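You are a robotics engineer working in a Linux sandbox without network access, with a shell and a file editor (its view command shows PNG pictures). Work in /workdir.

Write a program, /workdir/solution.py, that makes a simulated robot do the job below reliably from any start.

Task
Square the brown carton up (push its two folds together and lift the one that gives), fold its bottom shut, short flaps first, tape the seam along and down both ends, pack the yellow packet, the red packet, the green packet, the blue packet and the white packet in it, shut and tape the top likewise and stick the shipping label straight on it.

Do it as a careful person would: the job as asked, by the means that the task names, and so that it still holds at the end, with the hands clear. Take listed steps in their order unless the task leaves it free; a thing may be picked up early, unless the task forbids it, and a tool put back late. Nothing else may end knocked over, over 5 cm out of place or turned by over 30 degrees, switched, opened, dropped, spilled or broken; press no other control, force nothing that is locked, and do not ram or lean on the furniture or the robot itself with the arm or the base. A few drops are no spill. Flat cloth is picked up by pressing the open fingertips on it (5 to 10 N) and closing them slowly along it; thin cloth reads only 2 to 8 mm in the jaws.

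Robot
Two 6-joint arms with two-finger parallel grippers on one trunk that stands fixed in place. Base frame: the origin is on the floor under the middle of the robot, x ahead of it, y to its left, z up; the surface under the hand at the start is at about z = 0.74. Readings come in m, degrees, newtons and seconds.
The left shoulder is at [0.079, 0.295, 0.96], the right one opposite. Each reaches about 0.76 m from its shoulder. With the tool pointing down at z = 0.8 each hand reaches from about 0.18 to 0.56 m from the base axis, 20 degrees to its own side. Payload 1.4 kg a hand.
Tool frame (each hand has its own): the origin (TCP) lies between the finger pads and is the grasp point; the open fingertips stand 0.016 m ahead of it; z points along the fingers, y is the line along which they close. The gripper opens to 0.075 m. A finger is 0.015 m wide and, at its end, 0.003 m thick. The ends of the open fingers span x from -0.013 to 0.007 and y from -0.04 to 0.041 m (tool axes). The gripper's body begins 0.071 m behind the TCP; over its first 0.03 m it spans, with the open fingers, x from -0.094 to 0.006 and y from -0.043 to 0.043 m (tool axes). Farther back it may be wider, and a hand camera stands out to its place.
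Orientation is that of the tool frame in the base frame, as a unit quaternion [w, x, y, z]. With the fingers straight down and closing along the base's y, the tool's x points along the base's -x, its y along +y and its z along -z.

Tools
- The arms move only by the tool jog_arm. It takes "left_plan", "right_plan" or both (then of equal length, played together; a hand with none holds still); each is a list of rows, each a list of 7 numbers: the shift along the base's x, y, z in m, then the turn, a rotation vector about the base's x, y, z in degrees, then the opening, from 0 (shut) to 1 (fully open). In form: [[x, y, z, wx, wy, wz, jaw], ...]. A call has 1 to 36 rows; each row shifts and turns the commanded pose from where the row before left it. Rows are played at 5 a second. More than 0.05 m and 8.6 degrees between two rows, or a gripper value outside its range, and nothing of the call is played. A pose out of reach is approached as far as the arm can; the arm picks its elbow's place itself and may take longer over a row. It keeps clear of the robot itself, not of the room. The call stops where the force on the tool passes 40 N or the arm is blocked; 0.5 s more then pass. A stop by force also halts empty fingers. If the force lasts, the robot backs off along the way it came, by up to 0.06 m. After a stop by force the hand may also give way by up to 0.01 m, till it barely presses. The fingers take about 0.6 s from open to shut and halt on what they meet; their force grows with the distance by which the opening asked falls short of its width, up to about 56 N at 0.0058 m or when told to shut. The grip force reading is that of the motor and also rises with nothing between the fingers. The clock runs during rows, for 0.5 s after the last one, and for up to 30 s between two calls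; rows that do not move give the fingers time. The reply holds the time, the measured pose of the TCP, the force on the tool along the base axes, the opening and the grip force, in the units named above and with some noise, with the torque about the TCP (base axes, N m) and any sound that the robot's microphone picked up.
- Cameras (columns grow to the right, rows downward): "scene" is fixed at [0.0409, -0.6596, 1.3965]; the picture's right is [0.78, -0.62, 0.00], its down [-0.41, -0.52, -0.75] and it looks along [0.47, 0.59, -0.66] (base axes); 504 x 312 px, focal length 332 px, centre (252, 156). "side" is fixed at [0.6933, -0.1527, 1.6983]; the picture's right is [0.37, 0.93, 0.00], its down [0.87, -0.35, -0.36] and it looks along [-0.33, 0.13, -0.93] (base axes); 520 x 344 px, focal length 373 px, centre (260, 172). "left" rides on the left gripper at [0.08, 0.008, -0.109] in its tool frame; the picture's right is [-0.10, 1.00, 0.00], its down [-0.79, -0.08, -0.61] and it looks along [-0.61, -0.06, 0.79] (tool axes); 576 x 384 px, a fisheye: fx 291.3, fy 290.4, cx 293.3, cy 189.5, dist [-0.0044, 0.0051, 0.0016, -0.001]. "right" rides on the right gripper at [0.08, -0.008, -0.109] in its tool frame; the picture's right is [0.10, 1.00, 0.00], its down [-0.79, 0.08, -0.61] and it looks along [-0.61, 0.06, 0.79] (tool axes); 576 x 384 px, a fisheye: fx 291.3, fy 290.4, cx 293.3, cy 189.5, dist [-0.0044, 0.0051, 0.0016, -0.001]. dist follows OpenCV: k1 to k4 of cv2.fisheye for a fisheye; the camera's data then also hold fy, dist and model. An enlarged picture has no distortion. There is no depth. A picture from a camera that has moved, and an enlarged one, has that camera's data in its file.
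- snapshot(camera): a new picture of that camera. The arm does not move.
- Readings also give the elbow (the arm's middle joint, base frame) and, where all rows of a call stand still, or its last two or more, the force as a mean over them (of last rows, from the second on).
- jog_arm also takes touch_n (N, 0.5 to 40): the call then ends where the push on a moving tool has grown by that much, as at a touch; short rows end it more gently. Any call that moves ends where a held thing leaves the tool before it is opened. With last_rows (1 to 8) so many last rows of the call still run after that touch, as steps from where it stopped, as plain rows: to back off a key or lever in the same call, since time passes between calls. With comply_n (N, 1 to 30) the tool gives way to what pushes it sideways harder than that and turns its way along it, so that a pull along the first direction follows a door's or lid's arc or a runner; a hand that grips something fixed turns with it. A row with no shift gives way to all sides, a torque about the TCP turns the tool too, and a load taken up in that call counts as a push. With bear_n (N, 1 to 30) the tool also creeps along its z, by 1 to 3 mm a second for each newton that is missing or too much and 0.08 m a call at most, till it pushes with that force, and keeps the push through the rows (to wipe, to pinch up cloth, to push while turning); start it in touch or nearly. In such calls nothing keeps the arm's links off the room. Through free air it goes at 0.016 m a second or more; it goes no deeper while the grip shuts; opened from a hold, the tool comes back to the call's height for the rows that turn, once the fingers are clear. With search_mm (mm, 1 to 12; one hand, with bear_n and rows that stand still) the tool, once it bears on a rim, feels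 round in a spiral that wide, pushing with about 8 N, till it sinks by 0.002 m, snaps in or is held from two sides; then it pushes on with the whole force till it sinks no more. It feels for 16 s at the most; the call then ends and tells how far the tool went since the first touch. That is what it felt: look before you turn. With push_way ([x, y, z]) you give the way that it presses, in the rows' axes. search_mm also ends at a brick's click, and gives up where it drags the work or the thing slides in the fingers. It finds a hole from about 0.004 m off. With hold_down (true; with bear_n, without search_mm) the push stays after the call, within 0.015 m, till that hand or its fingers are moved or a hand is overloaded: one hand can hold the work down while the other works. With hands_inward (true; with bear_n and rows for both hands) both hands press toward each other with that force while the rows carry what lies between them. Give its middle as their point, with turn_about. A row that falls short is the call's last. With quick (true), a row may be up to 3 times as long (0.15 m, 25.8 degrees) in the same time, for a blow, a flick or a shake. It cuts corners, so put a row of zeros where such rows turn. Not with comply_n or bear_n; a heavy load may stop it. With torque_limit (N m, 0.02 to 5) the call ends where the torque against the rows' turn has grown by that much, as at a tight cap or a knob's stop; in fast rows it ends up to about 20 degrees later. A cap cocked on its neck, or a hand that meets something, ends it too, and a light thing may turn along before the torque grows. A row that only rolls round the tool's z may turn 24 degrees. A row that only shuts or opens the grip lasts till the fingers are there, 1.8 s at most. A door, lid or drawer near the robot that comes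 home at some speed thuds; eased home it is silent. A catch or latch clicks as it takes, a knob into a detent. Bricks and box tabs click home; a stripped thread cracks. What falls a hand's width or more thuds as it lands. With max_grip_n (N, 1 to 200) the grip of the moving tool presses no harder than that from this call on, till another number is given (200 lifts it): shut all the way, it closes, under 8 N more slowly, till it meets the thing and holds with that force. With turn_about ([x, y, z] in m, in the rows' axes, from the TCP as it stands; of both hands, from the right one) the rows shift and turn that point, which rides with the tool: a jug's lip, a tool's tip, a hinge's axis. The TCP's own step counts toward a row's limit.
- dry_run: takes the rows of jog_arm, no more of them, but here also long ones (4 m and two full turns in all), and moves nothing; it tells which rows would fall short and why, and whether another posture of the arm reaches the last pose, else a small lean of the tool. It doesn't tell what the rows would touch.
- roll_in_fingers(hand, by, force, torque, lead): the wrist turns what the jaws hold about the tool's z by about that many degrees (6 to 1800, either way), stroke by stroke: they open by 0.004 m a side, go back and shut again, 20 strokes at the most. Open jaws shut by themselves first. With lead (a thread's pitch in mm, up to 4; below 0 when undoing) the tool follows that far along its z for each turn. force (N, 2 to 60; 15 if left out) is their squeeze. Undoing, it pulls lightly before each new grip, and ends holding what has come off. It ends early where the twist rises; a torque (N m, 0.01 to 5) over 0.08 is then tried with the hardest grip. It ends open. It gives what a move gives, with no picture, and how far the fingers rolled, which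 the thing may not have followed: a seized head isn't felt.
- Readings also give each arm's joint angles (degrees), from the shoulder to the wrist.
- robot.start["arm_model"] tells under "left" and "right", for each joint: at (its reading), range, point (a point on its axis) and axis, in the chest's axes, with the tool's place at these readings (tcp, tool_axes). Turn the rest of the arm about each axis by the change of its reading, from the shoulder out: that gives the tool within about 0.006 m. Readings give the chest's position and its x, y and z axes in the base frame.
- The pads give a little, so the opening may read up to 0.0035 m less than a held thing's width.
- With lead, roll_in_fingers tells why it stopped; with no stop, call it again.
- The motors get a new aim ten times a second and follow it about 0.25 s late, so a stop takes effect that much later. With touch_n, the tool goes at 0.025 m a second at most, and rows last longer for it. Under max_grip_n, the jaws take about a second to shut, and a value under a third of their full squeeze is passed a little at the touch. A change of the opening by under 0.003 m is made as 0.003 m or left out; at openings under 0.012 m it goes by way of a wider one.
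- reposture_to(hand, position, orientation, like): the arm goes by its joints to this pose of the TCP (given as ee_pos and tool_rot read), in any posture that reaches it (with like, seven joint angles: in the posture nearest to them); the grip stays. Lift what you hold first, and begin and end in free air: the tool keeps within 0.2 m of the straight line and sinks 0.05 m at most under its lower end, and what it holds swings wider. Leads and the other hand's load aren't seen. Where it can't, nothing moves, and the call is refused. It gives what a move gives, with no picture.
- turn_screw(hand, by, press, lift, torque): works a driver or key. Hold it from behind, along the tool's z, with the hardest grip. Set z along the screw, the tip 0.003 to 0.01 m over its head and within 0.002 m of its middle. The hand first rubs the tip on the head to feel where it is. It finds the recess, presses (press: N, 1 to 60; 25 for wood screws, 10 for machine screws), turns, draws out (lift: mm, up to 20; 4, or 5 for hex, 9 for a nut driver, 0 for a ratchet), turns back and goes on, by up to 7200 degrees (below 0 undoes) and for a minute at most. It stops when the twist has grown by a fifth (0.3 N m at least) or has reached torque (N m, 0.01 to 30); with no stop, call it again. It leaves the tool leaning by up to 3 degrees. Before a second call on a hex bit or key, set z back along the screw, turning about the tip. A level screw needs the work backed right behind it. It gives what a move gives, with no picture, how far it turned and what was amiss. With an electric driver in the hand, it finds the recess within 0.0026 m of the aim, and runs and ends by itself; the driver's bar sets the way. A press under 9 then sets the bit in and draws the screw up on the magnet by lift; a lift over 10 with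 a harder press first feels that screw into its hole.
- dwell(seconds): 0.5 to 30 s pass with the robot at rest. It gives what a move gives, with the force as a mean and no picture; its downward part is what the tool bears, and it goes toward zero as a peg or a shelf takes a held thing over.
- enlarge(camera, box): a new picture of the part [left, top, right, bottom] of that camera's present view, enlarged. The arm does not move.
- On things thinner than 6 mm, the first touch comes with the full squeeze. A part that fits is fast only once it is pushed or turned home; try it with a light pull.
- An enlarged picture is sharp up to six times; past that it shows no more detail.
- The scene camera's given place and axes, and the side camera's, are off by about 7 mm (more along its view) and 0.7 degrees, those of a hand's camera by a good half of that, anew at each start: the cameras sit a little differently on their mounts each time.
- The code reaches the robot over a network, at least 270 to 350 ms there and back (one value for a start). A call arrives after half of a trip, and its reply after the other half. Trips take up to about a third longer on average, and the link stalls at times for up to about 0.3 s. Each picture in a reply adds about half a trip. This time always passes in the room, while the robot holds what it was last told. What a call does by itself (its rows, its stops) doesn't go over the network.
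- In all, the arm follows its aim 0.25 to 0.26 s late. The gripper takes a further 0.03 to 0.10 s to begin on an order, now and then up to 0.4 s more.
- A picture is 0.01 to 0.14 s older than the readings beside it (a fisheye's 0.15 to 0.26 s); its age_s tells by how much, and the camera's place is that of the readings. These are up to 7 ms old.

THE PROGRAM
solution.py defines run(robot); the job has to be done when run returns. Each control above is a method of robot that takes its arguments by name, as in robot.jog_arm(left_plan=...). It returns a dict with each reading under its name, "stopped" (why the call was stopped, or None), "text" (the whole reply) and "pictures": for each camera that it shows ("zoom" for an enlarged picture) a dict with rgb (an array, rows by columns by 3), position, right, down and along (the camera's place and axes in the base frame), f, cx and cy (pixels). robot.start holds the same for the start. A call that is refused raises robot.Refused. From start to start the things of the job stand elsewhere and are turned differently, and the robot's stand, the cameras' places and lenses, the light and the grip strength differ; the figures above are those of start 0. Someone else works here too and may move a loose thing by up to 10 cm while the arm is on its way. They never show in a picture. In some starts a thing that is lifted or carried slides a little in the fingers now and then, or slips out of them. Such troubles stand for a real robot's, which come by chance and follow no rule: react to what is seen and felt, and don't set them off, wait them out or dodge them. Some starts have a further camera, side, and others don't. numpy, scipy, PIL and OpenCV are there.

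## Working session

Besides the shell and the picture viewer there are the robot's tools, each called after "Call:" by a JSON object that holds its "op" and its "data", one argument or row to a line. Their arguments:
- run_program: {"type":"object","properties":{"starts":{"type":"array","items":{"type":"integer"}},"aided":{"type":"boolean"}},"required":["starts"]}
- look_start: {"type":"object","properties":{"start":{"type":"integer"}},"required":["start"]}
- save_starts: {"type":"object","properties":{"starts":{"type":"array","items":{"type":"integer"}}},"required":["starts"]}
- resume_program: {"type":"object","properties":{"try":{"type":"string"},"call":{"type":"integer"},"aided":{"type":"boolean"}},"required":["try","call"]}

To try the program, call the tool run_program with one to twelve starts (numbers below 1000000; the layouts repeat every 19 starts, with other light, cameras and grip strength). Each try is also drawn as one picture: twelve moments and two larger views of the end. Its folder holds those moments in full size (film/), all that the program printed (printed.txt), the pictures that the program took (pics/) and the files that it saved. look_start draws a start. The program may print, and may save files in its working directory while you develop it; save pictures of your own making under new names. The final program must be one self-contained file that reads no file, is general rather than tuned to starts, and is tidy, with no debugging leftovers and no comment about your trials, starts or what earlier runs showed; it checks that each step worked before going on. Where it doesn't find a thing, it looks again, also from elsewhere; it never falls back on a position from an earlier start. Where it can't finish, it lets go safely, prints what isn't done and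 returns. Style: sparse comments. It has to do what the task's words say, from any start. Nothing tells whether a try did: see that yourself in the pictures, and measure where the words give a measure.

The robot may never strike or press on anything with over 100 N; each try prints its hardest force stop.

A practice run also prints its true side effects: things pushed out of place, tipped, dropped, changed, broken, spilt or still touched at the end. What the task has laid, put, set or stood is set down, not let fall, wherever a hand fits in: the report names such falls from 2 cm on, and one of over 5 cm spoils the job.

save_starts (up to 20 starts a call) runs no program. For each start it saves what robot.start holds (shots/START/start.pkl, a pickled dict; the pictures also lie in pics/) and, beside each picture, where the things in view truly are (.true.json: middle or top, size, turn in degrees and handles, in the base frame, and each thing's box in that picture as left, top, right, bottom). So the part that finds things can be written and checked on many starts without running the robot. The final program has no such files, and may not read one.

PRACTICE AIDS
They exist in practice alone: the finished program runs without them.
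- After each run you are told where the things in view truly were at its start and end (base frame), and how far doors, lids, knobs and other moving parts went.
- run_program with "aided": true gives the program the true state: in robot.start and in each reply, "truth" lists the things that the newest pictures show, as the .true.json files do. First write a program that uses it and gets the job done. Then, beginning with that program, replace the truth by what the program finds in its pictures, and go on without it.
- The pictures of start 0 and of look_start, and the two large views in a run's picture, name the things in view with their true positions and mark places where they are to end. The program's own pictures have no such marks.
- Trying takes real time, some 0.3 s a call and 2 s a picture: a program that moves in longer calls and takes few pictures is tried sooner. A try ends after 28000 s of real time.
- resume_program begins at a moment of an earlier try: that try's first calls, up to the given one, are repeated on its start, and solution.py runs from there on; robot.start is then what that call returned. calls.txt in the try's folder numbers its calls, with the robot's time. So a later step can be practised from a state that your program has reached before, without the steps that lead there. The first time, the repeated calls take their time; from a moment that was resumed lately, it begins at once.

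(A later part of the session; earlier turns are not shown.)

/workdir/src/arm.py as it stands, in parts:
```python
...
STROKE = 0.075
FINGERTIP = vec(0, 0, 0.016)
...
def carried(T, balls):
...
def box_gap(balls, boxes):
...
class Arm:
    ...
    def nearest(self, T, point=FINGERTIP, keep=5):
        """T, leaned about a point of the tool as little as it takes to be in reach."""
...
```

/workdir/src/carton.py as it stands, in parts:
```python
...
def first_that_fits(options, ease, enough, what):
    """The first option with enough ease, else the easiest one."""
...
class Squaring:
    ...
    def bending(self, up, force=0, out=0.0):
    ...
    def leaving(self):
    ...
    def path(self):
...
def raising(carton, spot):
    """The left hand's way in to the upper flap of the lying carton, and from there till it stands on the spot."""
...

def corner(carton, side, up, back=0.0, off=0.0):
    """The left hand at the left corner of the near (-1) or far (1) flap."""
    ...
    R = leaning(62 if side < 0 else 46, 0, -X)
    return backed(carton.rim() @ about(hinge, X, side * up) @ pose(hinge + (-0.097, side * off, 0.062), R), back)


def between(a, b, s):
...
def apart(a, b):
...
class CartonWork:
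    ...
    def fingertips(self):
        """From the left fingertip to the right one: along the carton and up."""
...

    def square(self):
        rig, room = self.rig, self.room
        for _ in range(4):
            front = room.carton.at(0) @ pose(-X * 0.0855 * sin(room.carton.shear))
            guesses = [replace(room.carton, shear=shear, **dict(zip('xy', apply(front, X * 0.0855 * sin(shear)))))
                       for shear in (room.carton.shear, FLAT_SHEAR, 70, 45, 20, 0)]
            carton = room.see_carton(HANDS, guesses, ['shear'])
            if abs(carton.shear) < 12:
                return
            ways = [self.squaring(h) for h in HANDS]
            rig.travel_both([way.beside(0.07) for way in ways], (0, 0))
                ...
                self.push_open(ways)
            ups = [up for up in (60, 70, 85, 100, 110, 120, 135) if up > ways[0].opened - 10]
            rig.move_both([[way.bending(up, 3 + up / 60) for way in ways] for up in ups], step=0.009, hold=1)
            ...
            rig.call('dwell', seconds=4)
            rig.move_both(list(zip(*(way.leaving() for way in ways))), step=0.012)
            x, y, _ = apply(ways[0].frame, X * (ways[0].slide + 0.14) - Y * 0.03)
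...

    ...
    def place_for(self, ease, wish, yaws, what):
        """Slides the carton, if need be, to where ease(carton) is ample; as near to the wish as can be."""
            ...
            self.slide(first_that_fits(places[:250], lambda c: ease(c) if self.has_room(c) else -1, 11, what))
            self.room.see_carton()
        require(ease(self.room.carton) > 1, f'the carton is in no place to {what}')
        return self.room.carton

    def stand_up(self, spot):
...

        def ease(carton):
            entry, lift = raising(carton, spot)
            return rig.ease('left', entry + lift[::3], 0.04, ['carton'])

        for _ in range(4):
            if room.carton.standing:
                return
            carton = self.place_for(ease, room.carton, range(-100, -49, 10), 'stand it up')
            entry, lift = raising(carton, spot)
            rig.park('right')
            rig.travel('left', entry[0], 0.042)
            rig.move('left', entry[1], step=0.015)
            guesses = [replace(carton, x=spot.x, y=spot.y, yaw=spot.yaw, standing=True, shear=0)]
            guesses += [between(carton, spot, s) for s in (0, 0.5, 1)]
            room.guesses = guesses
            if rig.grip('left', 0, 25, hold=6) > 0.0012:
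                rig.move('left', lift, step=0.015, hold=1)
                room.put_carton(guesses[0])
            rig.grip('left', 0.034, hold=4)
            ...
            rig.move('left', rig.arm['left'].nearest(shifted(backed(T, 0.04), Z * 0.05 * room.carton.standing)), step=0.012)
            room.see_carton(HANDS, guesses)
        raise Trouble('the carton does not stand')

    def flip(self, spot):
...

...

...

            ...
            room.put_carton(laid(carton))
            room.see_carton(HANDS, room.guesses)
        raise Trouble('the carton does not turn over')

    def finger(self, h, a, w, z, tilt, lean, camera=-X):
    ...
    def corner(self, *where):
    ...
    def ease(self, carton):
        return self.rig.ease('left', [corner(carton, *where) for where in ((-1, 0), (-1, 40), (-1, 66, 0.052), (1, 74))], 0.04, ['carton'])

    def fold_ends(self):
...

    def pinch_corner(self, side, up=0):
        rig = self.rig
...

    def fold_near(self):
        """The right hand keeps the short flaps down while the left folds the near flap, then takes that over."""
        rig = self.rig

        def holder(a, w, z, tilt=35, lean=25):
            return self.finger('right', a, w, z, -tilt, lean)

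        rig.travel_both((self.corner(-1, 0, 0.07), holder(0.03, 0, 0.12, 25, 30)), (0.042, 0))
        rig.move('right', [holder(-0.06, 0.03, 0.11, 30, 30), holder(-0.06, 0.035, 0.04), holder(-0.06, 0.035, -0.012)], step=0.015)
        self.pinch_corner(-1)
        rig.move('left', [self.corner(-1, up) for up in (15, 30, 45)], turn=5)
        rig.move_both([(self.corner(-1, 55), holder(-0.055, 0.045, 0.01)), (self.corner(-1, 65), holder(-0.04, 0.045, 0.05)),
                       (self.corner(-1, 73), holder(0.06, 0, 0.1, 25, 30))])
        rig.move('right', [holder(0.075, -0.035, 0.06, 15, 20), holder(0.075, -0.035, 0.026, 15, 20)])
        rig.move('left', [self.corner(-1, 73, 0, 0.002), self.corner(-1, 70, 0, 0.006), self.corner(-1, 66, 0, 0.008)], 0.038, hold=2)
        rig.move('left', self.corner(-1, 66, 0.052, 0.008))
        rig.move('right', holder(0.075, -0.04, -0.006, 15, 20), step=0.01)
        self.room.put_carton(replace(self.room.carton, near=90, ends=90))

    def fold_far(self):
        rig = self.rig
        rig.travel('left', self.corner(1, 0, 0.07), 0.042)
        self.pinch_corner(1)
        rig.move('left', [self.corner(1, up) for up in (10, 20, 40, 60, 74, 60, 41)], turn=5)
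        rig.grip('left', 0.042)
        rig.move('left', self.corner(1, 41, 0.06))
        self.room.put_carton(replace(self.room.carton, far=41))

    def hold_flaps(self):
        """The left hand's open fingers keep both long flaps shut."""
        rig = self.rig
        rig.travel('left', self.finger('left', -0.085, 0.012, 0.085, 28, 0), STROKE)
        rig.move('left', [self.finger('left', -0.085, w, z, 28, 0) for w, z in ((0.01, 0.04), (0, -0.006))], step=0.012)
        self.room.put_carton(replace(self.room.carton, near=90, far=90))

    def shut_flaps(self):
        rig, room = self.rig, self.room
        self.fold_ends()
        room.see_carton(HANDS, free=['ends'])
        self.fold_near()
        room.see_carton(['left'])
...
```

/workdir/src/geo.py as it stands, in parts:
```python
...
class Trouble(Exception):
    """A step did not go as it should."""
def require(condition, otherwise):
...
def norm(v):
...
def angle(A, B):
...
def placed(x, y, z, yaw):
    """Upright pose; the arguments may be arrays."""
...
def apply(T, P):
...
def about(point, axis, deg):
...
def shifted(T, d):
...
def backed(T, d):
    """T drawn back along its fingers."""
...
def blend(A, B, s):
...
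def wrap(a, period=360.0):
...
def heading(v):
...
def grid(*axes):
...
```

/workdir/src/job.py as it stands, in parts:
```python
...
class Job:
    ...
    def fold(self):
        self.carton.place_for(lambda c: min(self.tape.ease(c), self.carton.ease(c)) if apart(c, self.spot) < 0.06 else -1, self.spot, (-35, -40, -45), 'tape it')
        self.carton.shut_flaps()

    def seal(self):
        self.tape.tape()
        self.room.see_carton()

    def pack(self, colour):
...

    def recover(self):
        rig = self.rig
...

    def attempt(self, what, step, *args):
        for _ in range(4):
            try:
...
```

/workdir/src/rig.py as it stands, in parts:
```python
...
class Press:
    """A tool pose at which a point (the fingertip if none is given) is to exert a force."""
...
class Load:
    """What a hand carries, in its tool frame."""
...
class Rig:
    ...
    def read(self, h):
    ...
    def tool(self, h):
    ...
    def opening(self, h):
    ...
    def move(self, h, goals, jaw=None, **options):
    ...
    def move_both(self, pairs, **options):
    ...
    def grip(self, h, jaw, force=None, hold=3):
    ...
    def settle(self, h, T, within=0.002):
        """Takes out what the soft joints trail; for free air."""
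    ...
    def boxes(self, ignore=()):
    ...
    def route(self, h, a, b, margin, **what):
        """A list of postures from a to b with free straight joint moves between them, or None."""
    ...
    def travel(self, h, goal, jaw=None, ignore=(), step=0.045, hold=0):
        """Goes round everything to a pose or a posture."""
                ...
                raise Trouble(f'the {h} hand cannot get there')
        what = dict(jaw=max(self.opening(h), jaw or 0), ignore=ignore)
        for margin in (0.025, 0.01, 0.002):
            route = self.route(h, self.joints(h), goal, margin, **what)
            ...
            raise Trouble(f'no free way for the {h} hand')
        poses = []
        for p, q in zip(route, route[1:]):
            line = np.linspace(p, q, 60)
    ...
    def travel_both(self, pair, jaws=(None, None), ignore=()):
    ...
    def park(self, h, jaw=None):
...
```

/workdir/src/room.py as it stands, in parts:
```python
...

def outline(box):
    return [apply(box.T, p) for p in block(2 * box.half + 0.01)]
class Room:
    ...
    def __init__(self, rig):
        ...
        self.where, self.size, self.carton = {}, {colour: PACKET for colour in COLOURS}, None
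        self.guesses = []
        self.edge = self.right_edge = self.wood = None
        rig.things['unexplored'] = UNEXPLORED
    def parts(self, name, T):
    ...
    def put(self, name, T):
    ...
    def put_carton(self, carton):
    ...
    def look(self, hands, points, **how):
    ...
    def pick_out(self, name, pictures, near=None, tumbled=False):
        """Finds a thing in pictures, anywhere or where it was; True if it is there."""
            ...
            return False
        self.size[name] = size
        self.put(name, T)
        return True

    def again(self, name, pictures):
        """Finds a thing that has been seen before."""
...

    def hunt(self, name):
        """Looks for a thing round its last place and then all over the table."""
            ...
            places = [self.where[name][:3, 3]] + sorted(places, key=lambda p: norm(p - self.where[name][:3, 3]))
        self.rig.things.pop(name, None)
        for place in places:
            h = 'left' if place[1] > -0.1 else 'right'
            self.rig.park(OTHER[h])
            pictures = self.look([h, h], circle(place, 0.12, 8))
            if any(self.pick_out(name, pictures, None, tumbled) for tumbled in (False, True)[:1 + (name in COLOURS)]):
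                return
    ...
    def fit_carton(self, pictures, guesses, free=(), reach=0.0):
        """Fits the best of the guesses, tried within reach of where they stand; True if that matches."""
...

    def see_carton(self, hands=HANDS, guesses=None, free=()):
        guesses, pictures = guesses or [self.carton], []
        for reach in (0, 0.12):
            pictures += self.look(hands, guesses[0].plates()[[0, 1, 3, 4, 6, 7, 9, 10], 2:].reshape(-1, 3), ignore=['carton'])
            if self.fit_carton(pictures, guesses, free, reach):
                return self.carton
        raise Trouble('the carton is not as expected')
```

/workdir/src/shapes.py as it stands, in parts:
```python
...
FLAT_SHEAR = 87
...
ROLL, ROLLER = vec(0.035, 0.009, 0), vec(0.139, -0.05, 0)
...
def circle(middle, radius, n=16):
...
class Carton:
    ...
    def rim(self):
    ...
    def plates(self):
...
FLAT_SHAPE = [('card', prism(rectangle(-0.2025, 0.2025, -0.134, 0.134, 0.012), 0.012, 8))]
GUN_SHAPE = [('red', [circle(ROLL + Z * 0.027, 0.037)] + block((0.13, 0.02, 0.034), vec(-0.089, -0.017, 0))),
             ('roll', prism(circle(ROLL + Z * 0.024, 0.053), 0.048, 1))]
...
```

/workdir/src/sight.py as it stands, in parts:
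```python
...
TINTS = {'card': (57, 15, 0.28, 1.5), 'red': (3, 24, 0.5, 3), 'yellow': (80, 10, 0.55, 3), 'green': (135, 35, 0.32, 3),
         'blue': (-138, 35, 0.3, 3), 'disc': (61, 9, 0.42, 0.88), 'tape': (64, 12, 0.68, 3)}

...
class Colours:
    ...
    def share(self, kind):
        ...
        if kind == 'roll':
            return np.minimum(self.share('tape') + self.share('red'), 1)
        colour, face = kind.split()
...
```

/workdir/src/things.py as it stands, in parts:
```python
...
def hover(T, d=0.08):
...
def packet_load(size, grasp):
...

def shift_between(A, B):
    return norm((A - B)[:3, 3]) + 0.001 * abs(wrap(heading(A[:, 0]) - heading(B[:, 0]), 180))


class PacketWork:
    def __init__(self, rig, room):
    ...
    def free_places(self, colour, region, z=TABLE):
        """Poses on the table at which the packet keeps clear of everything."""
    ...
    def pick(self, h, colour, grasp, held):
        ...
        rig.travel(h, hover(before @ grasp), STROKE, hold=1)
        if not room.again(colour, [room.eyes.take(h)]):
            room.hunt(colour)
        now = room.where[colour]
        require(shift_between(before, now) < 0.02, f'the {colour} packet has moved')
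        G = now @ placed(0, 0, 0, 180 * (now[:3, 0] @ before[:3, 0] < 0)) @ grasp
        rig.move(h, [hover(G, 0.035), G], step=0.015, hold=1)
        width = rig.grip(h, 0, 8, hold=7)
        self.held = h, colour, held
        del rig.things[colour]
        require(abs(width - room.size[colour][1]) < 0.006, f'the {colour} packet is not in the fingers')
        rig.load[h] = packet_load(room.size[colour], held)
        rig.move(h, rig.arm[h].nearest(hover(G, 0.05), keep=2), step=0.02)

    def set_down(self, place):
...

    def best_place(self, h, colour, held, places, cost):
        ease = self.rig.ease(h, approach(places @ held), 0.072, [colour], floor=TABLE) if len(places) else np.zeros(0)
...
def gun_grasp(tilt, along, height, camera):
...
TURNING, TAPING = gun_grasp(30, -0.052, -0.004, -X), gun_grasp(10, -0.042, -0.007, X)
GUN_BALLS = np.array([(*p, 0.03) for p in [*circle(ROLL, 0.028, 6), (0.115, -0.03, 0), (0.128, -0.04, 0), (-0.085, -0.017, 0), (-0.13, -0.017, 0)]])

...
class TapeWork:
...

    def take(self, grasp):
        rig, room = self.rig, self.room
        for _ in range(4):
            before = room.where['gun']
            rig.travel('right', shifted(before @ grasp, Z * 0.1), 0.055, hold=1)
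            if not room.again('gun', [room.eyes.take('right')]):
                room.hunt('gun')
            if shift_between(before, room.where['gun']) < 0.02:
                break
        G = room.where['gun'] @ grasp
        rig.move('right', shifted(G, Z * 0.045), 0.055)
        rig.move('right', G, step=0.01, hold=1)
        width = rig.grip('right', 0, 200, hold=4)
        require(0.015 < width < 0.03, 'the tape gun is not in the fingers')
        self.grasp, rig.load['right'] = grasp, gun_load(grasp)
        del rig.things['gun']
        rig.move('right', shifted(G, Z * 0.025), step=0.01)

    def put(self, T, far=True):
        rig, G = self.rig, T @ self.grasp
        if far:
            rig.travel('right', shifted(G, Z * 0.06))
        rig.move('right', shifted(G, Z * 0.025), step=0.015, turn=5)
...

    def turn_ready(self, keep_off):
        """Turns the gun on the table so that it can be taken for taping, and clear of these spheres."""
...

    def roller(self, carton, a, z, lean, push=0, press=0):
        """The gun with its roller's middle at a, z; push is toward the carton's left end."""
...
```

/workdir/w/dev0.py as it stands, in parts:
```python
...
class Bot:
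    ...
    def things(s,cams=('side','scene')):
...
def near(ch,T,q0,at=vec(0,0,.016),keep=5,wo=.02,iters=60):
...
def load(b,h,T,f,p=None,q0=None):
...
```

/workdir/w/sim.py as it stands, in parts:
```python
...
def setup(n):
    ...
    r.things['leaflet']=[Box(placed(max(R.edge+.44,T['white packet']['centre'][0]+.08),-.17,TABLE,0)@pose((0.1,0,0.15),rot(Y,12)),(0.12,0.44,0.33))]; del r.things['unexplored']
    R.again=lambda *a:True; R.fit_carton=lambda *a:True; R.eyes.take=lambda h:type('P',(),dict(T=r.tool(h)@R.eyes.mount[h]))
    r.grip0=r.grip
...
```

```bash
cd /workdir; python3 - <<'EOF'
s=open('src/sight.py').read()
s=s.replace("'disc': (61, 9, 0.42, 0.88), 'tape': (64, 12, 0.68, 3)}","'disc': (61, 9, 0.42, 0.88), 'tape': (64, 12, 0.68, 3),\n         'orange': (48, 28, 0.17, 3), 'handle': (2, 20, 0.28, 3)}")
s=s.replace("return np.minimum(self.share('tape') + self.share('red'), 1)","return np.minimum((self.share('tape') + self.share('orange')) / 2 + self.share('handle'), 1)")
open('src/sight.py','w').write(s)
s=open('src/shapes.py').read()
s=s.replace("GUN_SHAPE = [('red',","GUN_SHAPE = [('handle',")
open('src/shapes.py','w').write(s)

s=open('src/rig.py').read()
s=s.replace("""        what = dict(jaw=max(self.opening(h), jaw or 0), ignore=ignore)
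""","""        what = dict(jaw=self.opening(h) if jaw is None else jaw, ignore=ignore)
""")
s=s.replace("""        poses = []
        for p, q in zip(route, route[1:]):""","""        poses = [self.sent[h]] * 2 * (what['jaw'] < self.opening(h) - 0.01)
        for p, q in zip(route, route[1:]):""")
open('src/rig.py','w').write(s)

s=open('src/room.py').read()
s=s.replace("""    def see_carton(self, hands=HANDS, guesses=None, free=()):
        guesses, pictures = guesses or [self.carton], []
        for reach in (0, 0.12):
            pictures += self.look(hands, guesses[0].plates()[[0, 1, 3, 4, 6, 7, 9, 10], 2:].reshape(-1, 3), ignore=['carton'])
            if self.fit_carton(pictures, guesses, free, reach):
                return self.carton
""","""    def see_carton(self, hands=HANDS, free=(), pictures=()):
        guesses, pictures = self.guesses or [self.carton], list(pictures)
        for reach in (0, 0.12):
            pictures += self.look(hands, guesses[0].plates()[[0, 1, 3, 4, 6, 7, 9, 10], 2:].reshape(-1, 3), ignore=['carton'])
            if self.fit_carton(pictures, guesses, free, reach):
                self.guesses = []
                return self.carton
""")
s=s.replace("""        self.guesses = []
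        self.edge""","""        self.guesses, self.missing = [], set()
        self.edge""")
s=s.replace("""        self.size[name] = size
        self.put(name, T)
""","""        self.size[name] = size
        self.put(name, T)
        self.missing.discard(name)
""")
s=s.replace('''    def hunt(self, name):''','''    def check(self, h, name):
        """Makes sure of a thing's place with this hand's camera, from where it is or else from better places."""
        picture, before = self.eyes.take(h), self.where[name]
        if self.pick_out(name, [picture], before) and shift_between(before, self.where[name]) < 0.02:
            return True
        self.put(name, before)
        if not self.again(name, [picture] + self.look([h, h], circle(before[:3, 3], 0.12, 8), ignore=[name])):
            self.lose(name, before[:3, 3])
            raise Trouble(f'the {name} is not where it was')
        return False

    def lose(self, name, near):
        self.where[name] = placed(*near[:2], TABLE, 0)
        self.rig.things[name] = [Box(self.where[name], (0.2, 0.2, 0.12))]
        self.missing.add(name)

    def hunt(self, name):''')
s=s.replace("""        self.rig.things.pop(name, None)
        for place in places:
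            h = 'left' if place[1] > -0.1 else 'right'
            self.rig.park(OTHER[h])
            pictures = self.look([h, h], circle(place, 0.12, 8))
""","""        for place in places:
            h = 'left' if place[1] > -0.1 else 'right'
            self.rig.park(OTHER[h])
            pictures = self.look([h, h], circle(place, 0.12, 8), ignore=[name])
""")
s=s.replace('''def outline(box):''','''def shift_between(A, B):
    return norm((A - B)[:3, 3]) + 0.001 * abs(wrap(heading(A[:, 0]) - heading(B[:, 0]), 180))


def outline(box):''')
open('src/room.py','w').write(s)

s=open('src/carton.py').read()
s=s.replace("""            guesses = [replace(room.carton, shear=shear, **dict(zip('xy', apply(front, X * 0.0855 * sin(shear)))))
                       for shear in (room.carton.shear, FLAT_SHEAR, 70, 45, 20, 0)]
            carton = room.see_carton(HANDS, guesses, ['shear'])
            if abs(carton.shear) < 12:
                return
""","""            room.guesses = [replace(room.carton, shear=shear, **dict(zip('xy', apply(front, X * 0.0855 * sin(shear)))))
                            for shear in (room.carton.shear, FLAT_SHEAR, 70, 45, 20, 0)]
            carton = room.see_carton(HANDS, ['shear'])
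            if carton.shear < 5 + 2 * turn:
                return
""")
s=s.replace("""        rig, room = self.rig, self.room
        for _ in range(4):
            front =""","""        rig, room = self.rig, self.room
        for turn in range(5):
            front =""")
a=s.index("            ups = [up for up in"); b=s.index("            rig.move_both(list(zip(*(way.leaving()")
s=s[:a]+'''            self.bend_over(ways, ways[0].opened)
            rig.move_both([[way.bending(up, 1) for way in ways] for up in (120, 100, 85)], step=0.014)
            self.bend_over(ways, 95)
'''+s[b:]
s=s.replace('''    def square(self):''','''    def bend_over(self, ways, start):
        """Card springs back, so the walls are pushed well past square."""
        rig, ups = self.rig, [up for up in (60, 70, 85, 100, 110, 120, 135) if up > start - 10]
        rig.move_both([[way.bending(up, 3 + up / 60) for way in ways] for up in ups], step=0.01, hold=1)
        for force in (7, 9, 11):
            if self.fingertips().sum() > 0.257:
                rig.move_both([[way.bending(135, force) for way in ways]], step=0.006, hold=1)

    def square(self):''')
s=s.replace("""            guesses = [replace(carton, x=spot.x, y=spot.y, yaw=spot.yaw, standing=True, shear=0)]
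            guesses += [between(carton, spot, s) for s in (0, 0.5, 1)]
            room.guesses = guesses
""","""            room.guesses = [replace(carton, x=spot.x, y=spot.y, yaw=spot.yaw, standing=True)]
            room.guesses += [between(carton, spot, s) for s in (0, 0.5, 1)]
""")
s=s.replace("room.put_carton(guesses[0])","room.put_carton(room.guesses[0])")
s=s.replace("            room.see_carton(HANDS, guesses)\n","            room.see_carton(HANDS, ['shear'] * (not carton.floored))\n")
s=s.replace("            room.see_carton(HANDS, room.guesses)\n","            room.see_carton()\n")
s=s.replace("""        def ease(carton):
            entry, lift = raising(carton, spot)
            return""","""        def ease(carton):
            if apart(carton, replace(spot, yaw=carton.yaw)) > 0.14:
                return -1
            entry, lift = raising(carton, spot)
            return""")
a=s.index("    def fold_near(self):")
s=s[:a]+'''    def fold_near(self):
        """The right hand keeps the short flaps down while the left folds the near flap over them."""
        rig, start = self.rig, self.room.carton.near

        def holder(a, w, z, tilt=35, lean=25):
            return self.finger('right', a, w, z, -tilt, lean)

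        rig.travel_both((self.corner(-1, start, 0.07), holder(0.03, 0, 0.12, 25, 30)), (0.042, 0))
        rig.move('right', [holder(-0.06, 0.03, 0.11, 30, 30), holder(-0.06, 0.035, 0.04), holder(-0.06, 0.035, -0.012)], step=0.015)
        self.pinch_corner(-1, start)
        rig.move('left', [self.corner(-1, up) for up in np.linspace(start, 45, 4)], turn=5)
        rig.move_both([(self.corner(-1, 55), holder(-0.055, 0.045, 0.01)), (self.corner(-1, 65), holder(-0.04, 0.045, 0.05)),
                       (self.corner(-1, 73), holder(0.06, 0, 0.1, 25, 30))])
        self.release_corner(-1)
        self.room.put_carton(replace(self.room.carton, near=41, ends=90))

    def fold_far(self):
        rig, start = self.rig, self.room.carton.far
        rig.travel('left', self.corner(1, start, 0.07), 0.042)
        self.pinch_corner(1, start)
        rig.move('left', [self.corner(1, up) for up in np.linspace(start, 74, 6)], turn=5)
        self.release_corner(1)
        self.room.put_carton(replace(self.room.carton, far=41))

    def release_corner(self, side):
        rig = self.rig
        rig.move('left', [self.corner(side, 58), self.corner(side, 41)], turn=5)
        rig.grip('left', 0.042)
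        rig.move('left', self.corner(side, 41, 0.06))

    def crease(self, side):
        """Presses a long flap right down, so that it springs back less."""
        rig, name = self.rig, 'near' if side < 0 else 'far'
        arc = [self.finger('right', 0.03, side * (0.0865 - 0.058 * sin(up)), 0.058 * cos(up), -12, 12 - side * 8) for up in range(24, 105, 10)]
        rig.travel('right', shifted(arc[0], Z * 0.04), 0)
        rig.move('right', arc + arc[-3:0:-2] + [shifted(arc[1], Z * 0.045)], step=0.012)
        self.room.put_carton(replace(self.room.carton, **{name: 51}))

    def fold_flaps(self):
        room = self.room
        if room.carton.near < 30:
            self.fold_ends()
            room.see_carton(HANDS, ['ends'])
            self.fold_near()
            require(room.see_carton(HANDS, ['near']).near > 30, 'the near flap does not stay folded')
        if room.carton.far < 30:
            self.fold_far()
            require(room.see_carton(HANDS, ['far']).far > 30, 'the far flap does not stay folded')
        for side, up in ((-1, room.carton.near), (1, room.carton.far)):
            if up < 47:
                self.crease(side)
        room.see_carton(HANDS, ['near', 'far'])
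        require(min(room.carton.near, room.carton.far) > 43, 'a long flap springs back too far')

    def hold_flaps(self):
        """The left hand's open fingers keep both long flaps shut."""
        rig, room = self.rig, self.room
        above, down = (self.finger('left', -0.085, 0, z, 28, 0) for z in (0.075, 0.005))
        rig.travel('left', above, STROKE)
        rig.settle('left', above)
        rig.move('left', [blend(above, down, 0.35), Press(down, -Z * 14)], step=0.01, hold=1)
        room.put_carton(replace(room.carton, near=90, far=90))
        tips = apply(inv(room.carton.rim()) @ rig.tool('left'), FINGERTIP + np.outer((-1, 1), Y * STROKE / 2))
        require(np.abs(tips[:, 2] - 0.003).max() < 0.007, 'the flaps are not flat under the fingers')
        room.see_carton(['right'], pictures=[room.eyes.take('left')])
'''
s=s.replace("def corner(carton, side, up, back=0.0, off=0.0):","def corner(carton, side, up, back=0.0):").replace("(-0.097, side * off, 0.062)","(-0.097, 0, 0.062)")
s=s.replace("((-1, 0), (-1, 40), (-1, 66, 0.052), (1, 74))","((-1, 0), (-1, 41, 0.06), (-1, 73), (1, 74))")
s=s.replace("def pinch_corner(self, side, up=0):","def pinch_corner(self, side, up):")
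open('src/carton.py','w').write(s)

s=open('src/things.py').read()
a=s.index("def shift_between("); b=s.index("class PacketWork:")
s=s[:a]+s[b:]
s=s.replace("""        if not room.again(colour, [room.eyes.take(h)]):
            room.hunt(colour)
        now = room.where[colour]
        require(shift_between(before, now) < 0.02, f'the {colour} packet has moved')
""","""        if not room.check(h, colour):
            require(shift_between(before, room.where[colour]) < 0.02, f'the {colour} packet has moved')
            rig.travel(h, hover(before @ grasp))
        now = room.where[colour]
""")
s=s.replace("""        self.held = h, colour, held
        del rig.things[colour]
        require(abs(width - room.size[colour][1]) < 0.006, f'the {colour} packet is not in the fingers')
        rig.load[h] = packet_load(room.size[colour], held)
""","""        if abs(width - room.size[colour][1]) > 0.006:
            room.missing.add(colour)
            raise Trouble(f'the {colour} packet is not in the fingers')
        self.held, rig.load[h] = (h, colour, held), packet_load(room.size[colour], held)
        del rig.things[colour]
""")
s=s.replace('''    def best_place(self''','''    def free_hand(self):
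        """Sets down the packet that is held, or notes that it has been lost."""
        rig, (h, colour, held) = self.rig, self.held
        place = rig.tool(h) @ inv(held)
        if abs(rig.opening(h) - self.room.size[colour][1]) < 0.008:
            places = self.free_places(colour, lambda x, y: y > -0.1)
            free = self.best_place(h, colour, held, places, norm(places[:, :2, 3] - place[:2, 3]))
            if free is not None:
                self.set_down(free)
        else:
            self.held, rig.load[h] = None, Load()
            self.room.lose(colour, place[:3, 3])

    def best_place(self''')
a=s.index("    def take(self, grasp):"); b=s.index("        width = rig.grip('right', 0, 200")
s=s[:a]+'''    def take(self, grasp):
        rig, room = self.rig, self.room
        before = room.where['gun']
        rig.travel('right', shifted(before @ grasp, Z * 0.1), 0.055, hold=1)
        if not room.check('right', 'gun'):
            require(self.reach(room.where['gun'], grasp) > 1, 'the tape gun has moved')
            rig.travel('right', shifted(room.where['gun'] @ grasp, Z * 0.08), 0.055)
        G = room.where['gun'] @ grasp
        rig.move('right', shifted(G, Z * 0.045), 0.055)
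        rig.move('right', G, step=0.01, hold=1)
'''+s[b:]
s=s.replace("""        require(0.015 < width < 0.03, 'the tape gun is not in the fingers')
        self.grasp,""","""        require(0.015 < width < 0.03, 'the tape gun is not in the fingers')
        self.home = room.where['gun'] if self.home is None else self.home
        self.grasp,""")
s=s.replace("""    def put(self, T, far=True):
        rig, G = self.rig, T @ self.grasp
        if far:
""","""    def put(self, T):
        rig, G = self.rig, T @ self.grasp
        if norm((G - rig.tool('right'))[:3, 3]) > 0.13:
""")
a=s.index("    def turn_ready(self, keep_off):"); b=s.index("    def roller(self")
s=s[:a]+'''    def free_hand(self):
        """Lays the gun down, or notes that it has been lost."""
        rig = self.rig
        if 0.015 < rig.opening('right') < 0.03:
            self.put(self.rest)
        else:
            self.room.lose('gun', (rig.tool('right') @ inv(self.grasp))[:3, 3])
            self.grasp, rig.load['right'] = None, Load()

    def reach(self, T, grasp):
        return self.rig.ease('right', [shifted(T @ grasp, Z * up) for up in (0, 0.06)], 0.055, ['gun'])

    def bring(self, target):
        """Lays the gun at the target, in several goes if the wrist can't turn so far in one."""
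        for _ in range(4):
            gun = self.room.where['gun']
            if norm((gun - target)[:2, 3]) < 0.012 and angle(gun, target) < 6:
                return
            ways = [(grasp, blend(gun, target, s)) for s in (1, 0.7, 0.4) for grasp in GUN_GRASPS]
            grasp, T = first_that_fits(ways, lambda way: min(self.reach(gun, way[0]), self.reach(way[1], way[0])), 4, 'move the tape gun')
            self.take(grasp)
            self.put(T)
        raise Trouble('the tape gun cannot be brought to its place')

    def turn_ready(self, keep_off):
        """Turns the gun on the table so that it can be taken for taping, and clear of these spheres."""
        rig, room, gun = self.rig, self.room, self.room.where['gun']
        steps = grid((0, 0.03, -0.03, 0.06, -0.06, 0.1, -0.1), (0, -0.015, -0.03, -0.045, 0.03, 0.06, -0.09), range(-20, 90, 5))
        steps = steps[np.argsort(np.abs(steps) @ (600, 1000, 1))]
        places = [shifted(about(apply(gun, ROLL), Z, turn) @ gun, (dx, dy, 0)) for dx, dy, turn in steps]

        def ease(T):
            roll = apply(T, ROLL)
            if roll[1] < room.right_edge + 0.04 or roll[0] < room.edge + 0.08 or self.reach(T, TAPING) < 1:
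                return -1
            return min(self.reach(T, TURNING), self.reach(T, TAPING), 1000 * box_gap(keep_off, room.parts('gun', T)) + 2,
                       1000 * box_gap(carried(T, GUN_BALLS), rig.boxes(['gun'])) + 10)

        self.rest = first_that_fits(places, ease, 9, 'lay the tape gun ready')
        self.bring(self.rest)

    def turn_back(self):
        self.bring(self.home)

'''+s[b:]
s=s.replace("GUN_BALLS = np.array(","GUN_GRASPS = (TURNING, TAPING, gun_grasp(45, -0.052, -0.004, -X), gun_grasp(30, -0.045, -0.005, X))\nGUN_BALLS = np.array(",1)
open('src/things.py','w').write(s)

s=open('src/job.py').read()
s=s.replace("""        self.carton.place_for(lambda c: min(self.tape.ease(c), self.carton.ease(c)) if apart(c, self.spot) < 0.06 else -1, self.spot, (-35, -40, -45), 'tape it')
        self.carton.shut_flaps()

    def seal(self):
        self.tape.tape()
        self.room.see_carton()
""","""        def ease(carton):
            return min(self.tape.ease(carton), self.carton.ease(carton)) if apart(carton, self.spot) < 0.06 else -1

        self.carton.place_for(ease, self.spot, (-35, -40, -45), 'tape it')
        self.carton.fold_flaps()

    def seal(self):
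        room, tape = self.room, self.tape
        gun = room.where['gun']
        if tape.reach(gun, TAPING) < 3 or box_gap(carried(gun, GUN_BALLS), room.carton.boxes()) < 0.06:
            tape.bring(tape.rest)
        if min(room.carton.near, room.carton.far) < 44 or apart(room.carton, self.spot) > 0.05:
            self.fold()
        self.carton.hold_flaps()
        tape.tape()
        room.see_carton()
""")
a=s.index("    def recover(self):"); b=s.index("    def attempt(self")
s=s[:a]+'''    def let_go(self):
        """Draws the hands back from what they touch and sets down what they carry."""
        rig, room = self.rig, self.room
        if room.carton and room.carton.standing and room.carton.near > 80:
            room.guesses = [replace(room.carton, near=51, far=51), room.carton]
            rig.things['carton'] = room.carton.boxes() + room.guesses[0].boxes()
        for h in HANDS:
            if not rig.load[h].weight:
                if rig.jaw[h] == 0 and rig.opening(h) > 0.0012:
                    rig.grip(h, min(rig.opening(h) + 0.03, STROKE))
                rig.load[h] = Load()
                rig.move(h, rig.arm[h].nearest(shifted(backed(rig.tool(h), 0.035), Z * 0.05)), step=0.015)
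        if self.packets.held:
            self.packets.free_hand()
        if self.tape.grasp is not None:
            self.tape.free_hand()

    def recover(self):
        room = self.room
        self.let_go()
        if room.carton and self.spot:
            guess = (room.guesses or [room.carton])[0]
            room.see_carton(HANDS, ['shear'] * (not guess.floored and guess.ends < 30) + ['near', 'far'] * (guess.ends > 30))
        for name in sorted(room.missing):
            room.hunt(name)

'''+s[b:]
open('src/job.py','w').write(s)
EOF
cat > solution.py <<'EOF'
import sys; sys.path.insert(0,'/workdir/w')
import real
def run(robot): real.go(robot,17,tries=3,hook=real.chatty)
EOF
cd w; sed -i 's/R.again=lambda \*a:True;/R.again=R.pick_out=lambda *a:True;/; s/R.fit_carton=lambda \*a:True;/R.fit_carton=lambda p,g,*a:R.put_carton(g[0]) or True;/' sim.py; timeout 500 python3 sim.py 0 1 3
```

```text
Traceback (most recent call last):
  File "/workdir/w/sim.py", line 40, in <module>
    try: step(*a); ts.append(round(f.t)); LOG.append('|')
         ~~~~^^^^
  File "/workdir/src/job.py", line 49, in make_room
    self.packets.clear_away(in_the_way)
    ~~~~~~~~~~~~~~~~~~~~~~~^^^^^^^^^^^^
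  File "/workdir/src/things.py", line 117, in clear_away
    if self.move('left', colour, places, norm(places[:, :2, 3] - room.where[colour][:2, 3]) - 0.5 * places[:, 1, 3]):
       ~~~~~~~~~^^^^^^^^^^^^^^^^^^^^^^^^^^^^^^^^^^^^^^^^^^^^^^^^^^^^^^^^^^^^^^^^^^^^^^^^^^^^^^^^^^^^^^^^^^^^^^^^^^^^
  File "/workdir/src/things.py", line 102, in move
    self.pick(h, colour, grasp, held)
    ~~~~~~~~~^^^^^^^^^^^^^^^^^^^^^^^^
  File "/workdir/w/sim.py", line 37, in w
    def w(*a,g=getattr(o,name),name=name): LOG.append(a[0][0]+a[1][0].upper() if name=='pick' else 'slide(%.2f %.2f %.0f)'%(a[0].x,a[0].y,a[0].yaw)); return g(*a)
                                                                                                                                                             ~^^^^
  File "/workdir/src/things.py", line 54, in pick
    rig.park(OTHER[h])
    ~~~~~~~~^^^^^^^^^^
  File "/workdir/src/rig.py", line 241, in park
    self.travel(h, PARK[h], jaw)
    ~~~~~~~~~~~^^^^^^^^^^^^^^^^^
  File "/workdir/src/rig.py", line 212, in travel
    poses = [self.sent[h]] * 2 * (what['jaw'] < self.opening(h) - 0.01)
            ~~~~~~~~~~~~~~~~~~~^~~~~~~~~~~~~~~~~~~~~~~~~~~~~~~~~~~~~~~~
TypeError: can't multiply sequence by non-int of type 'numpy.bool'
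```

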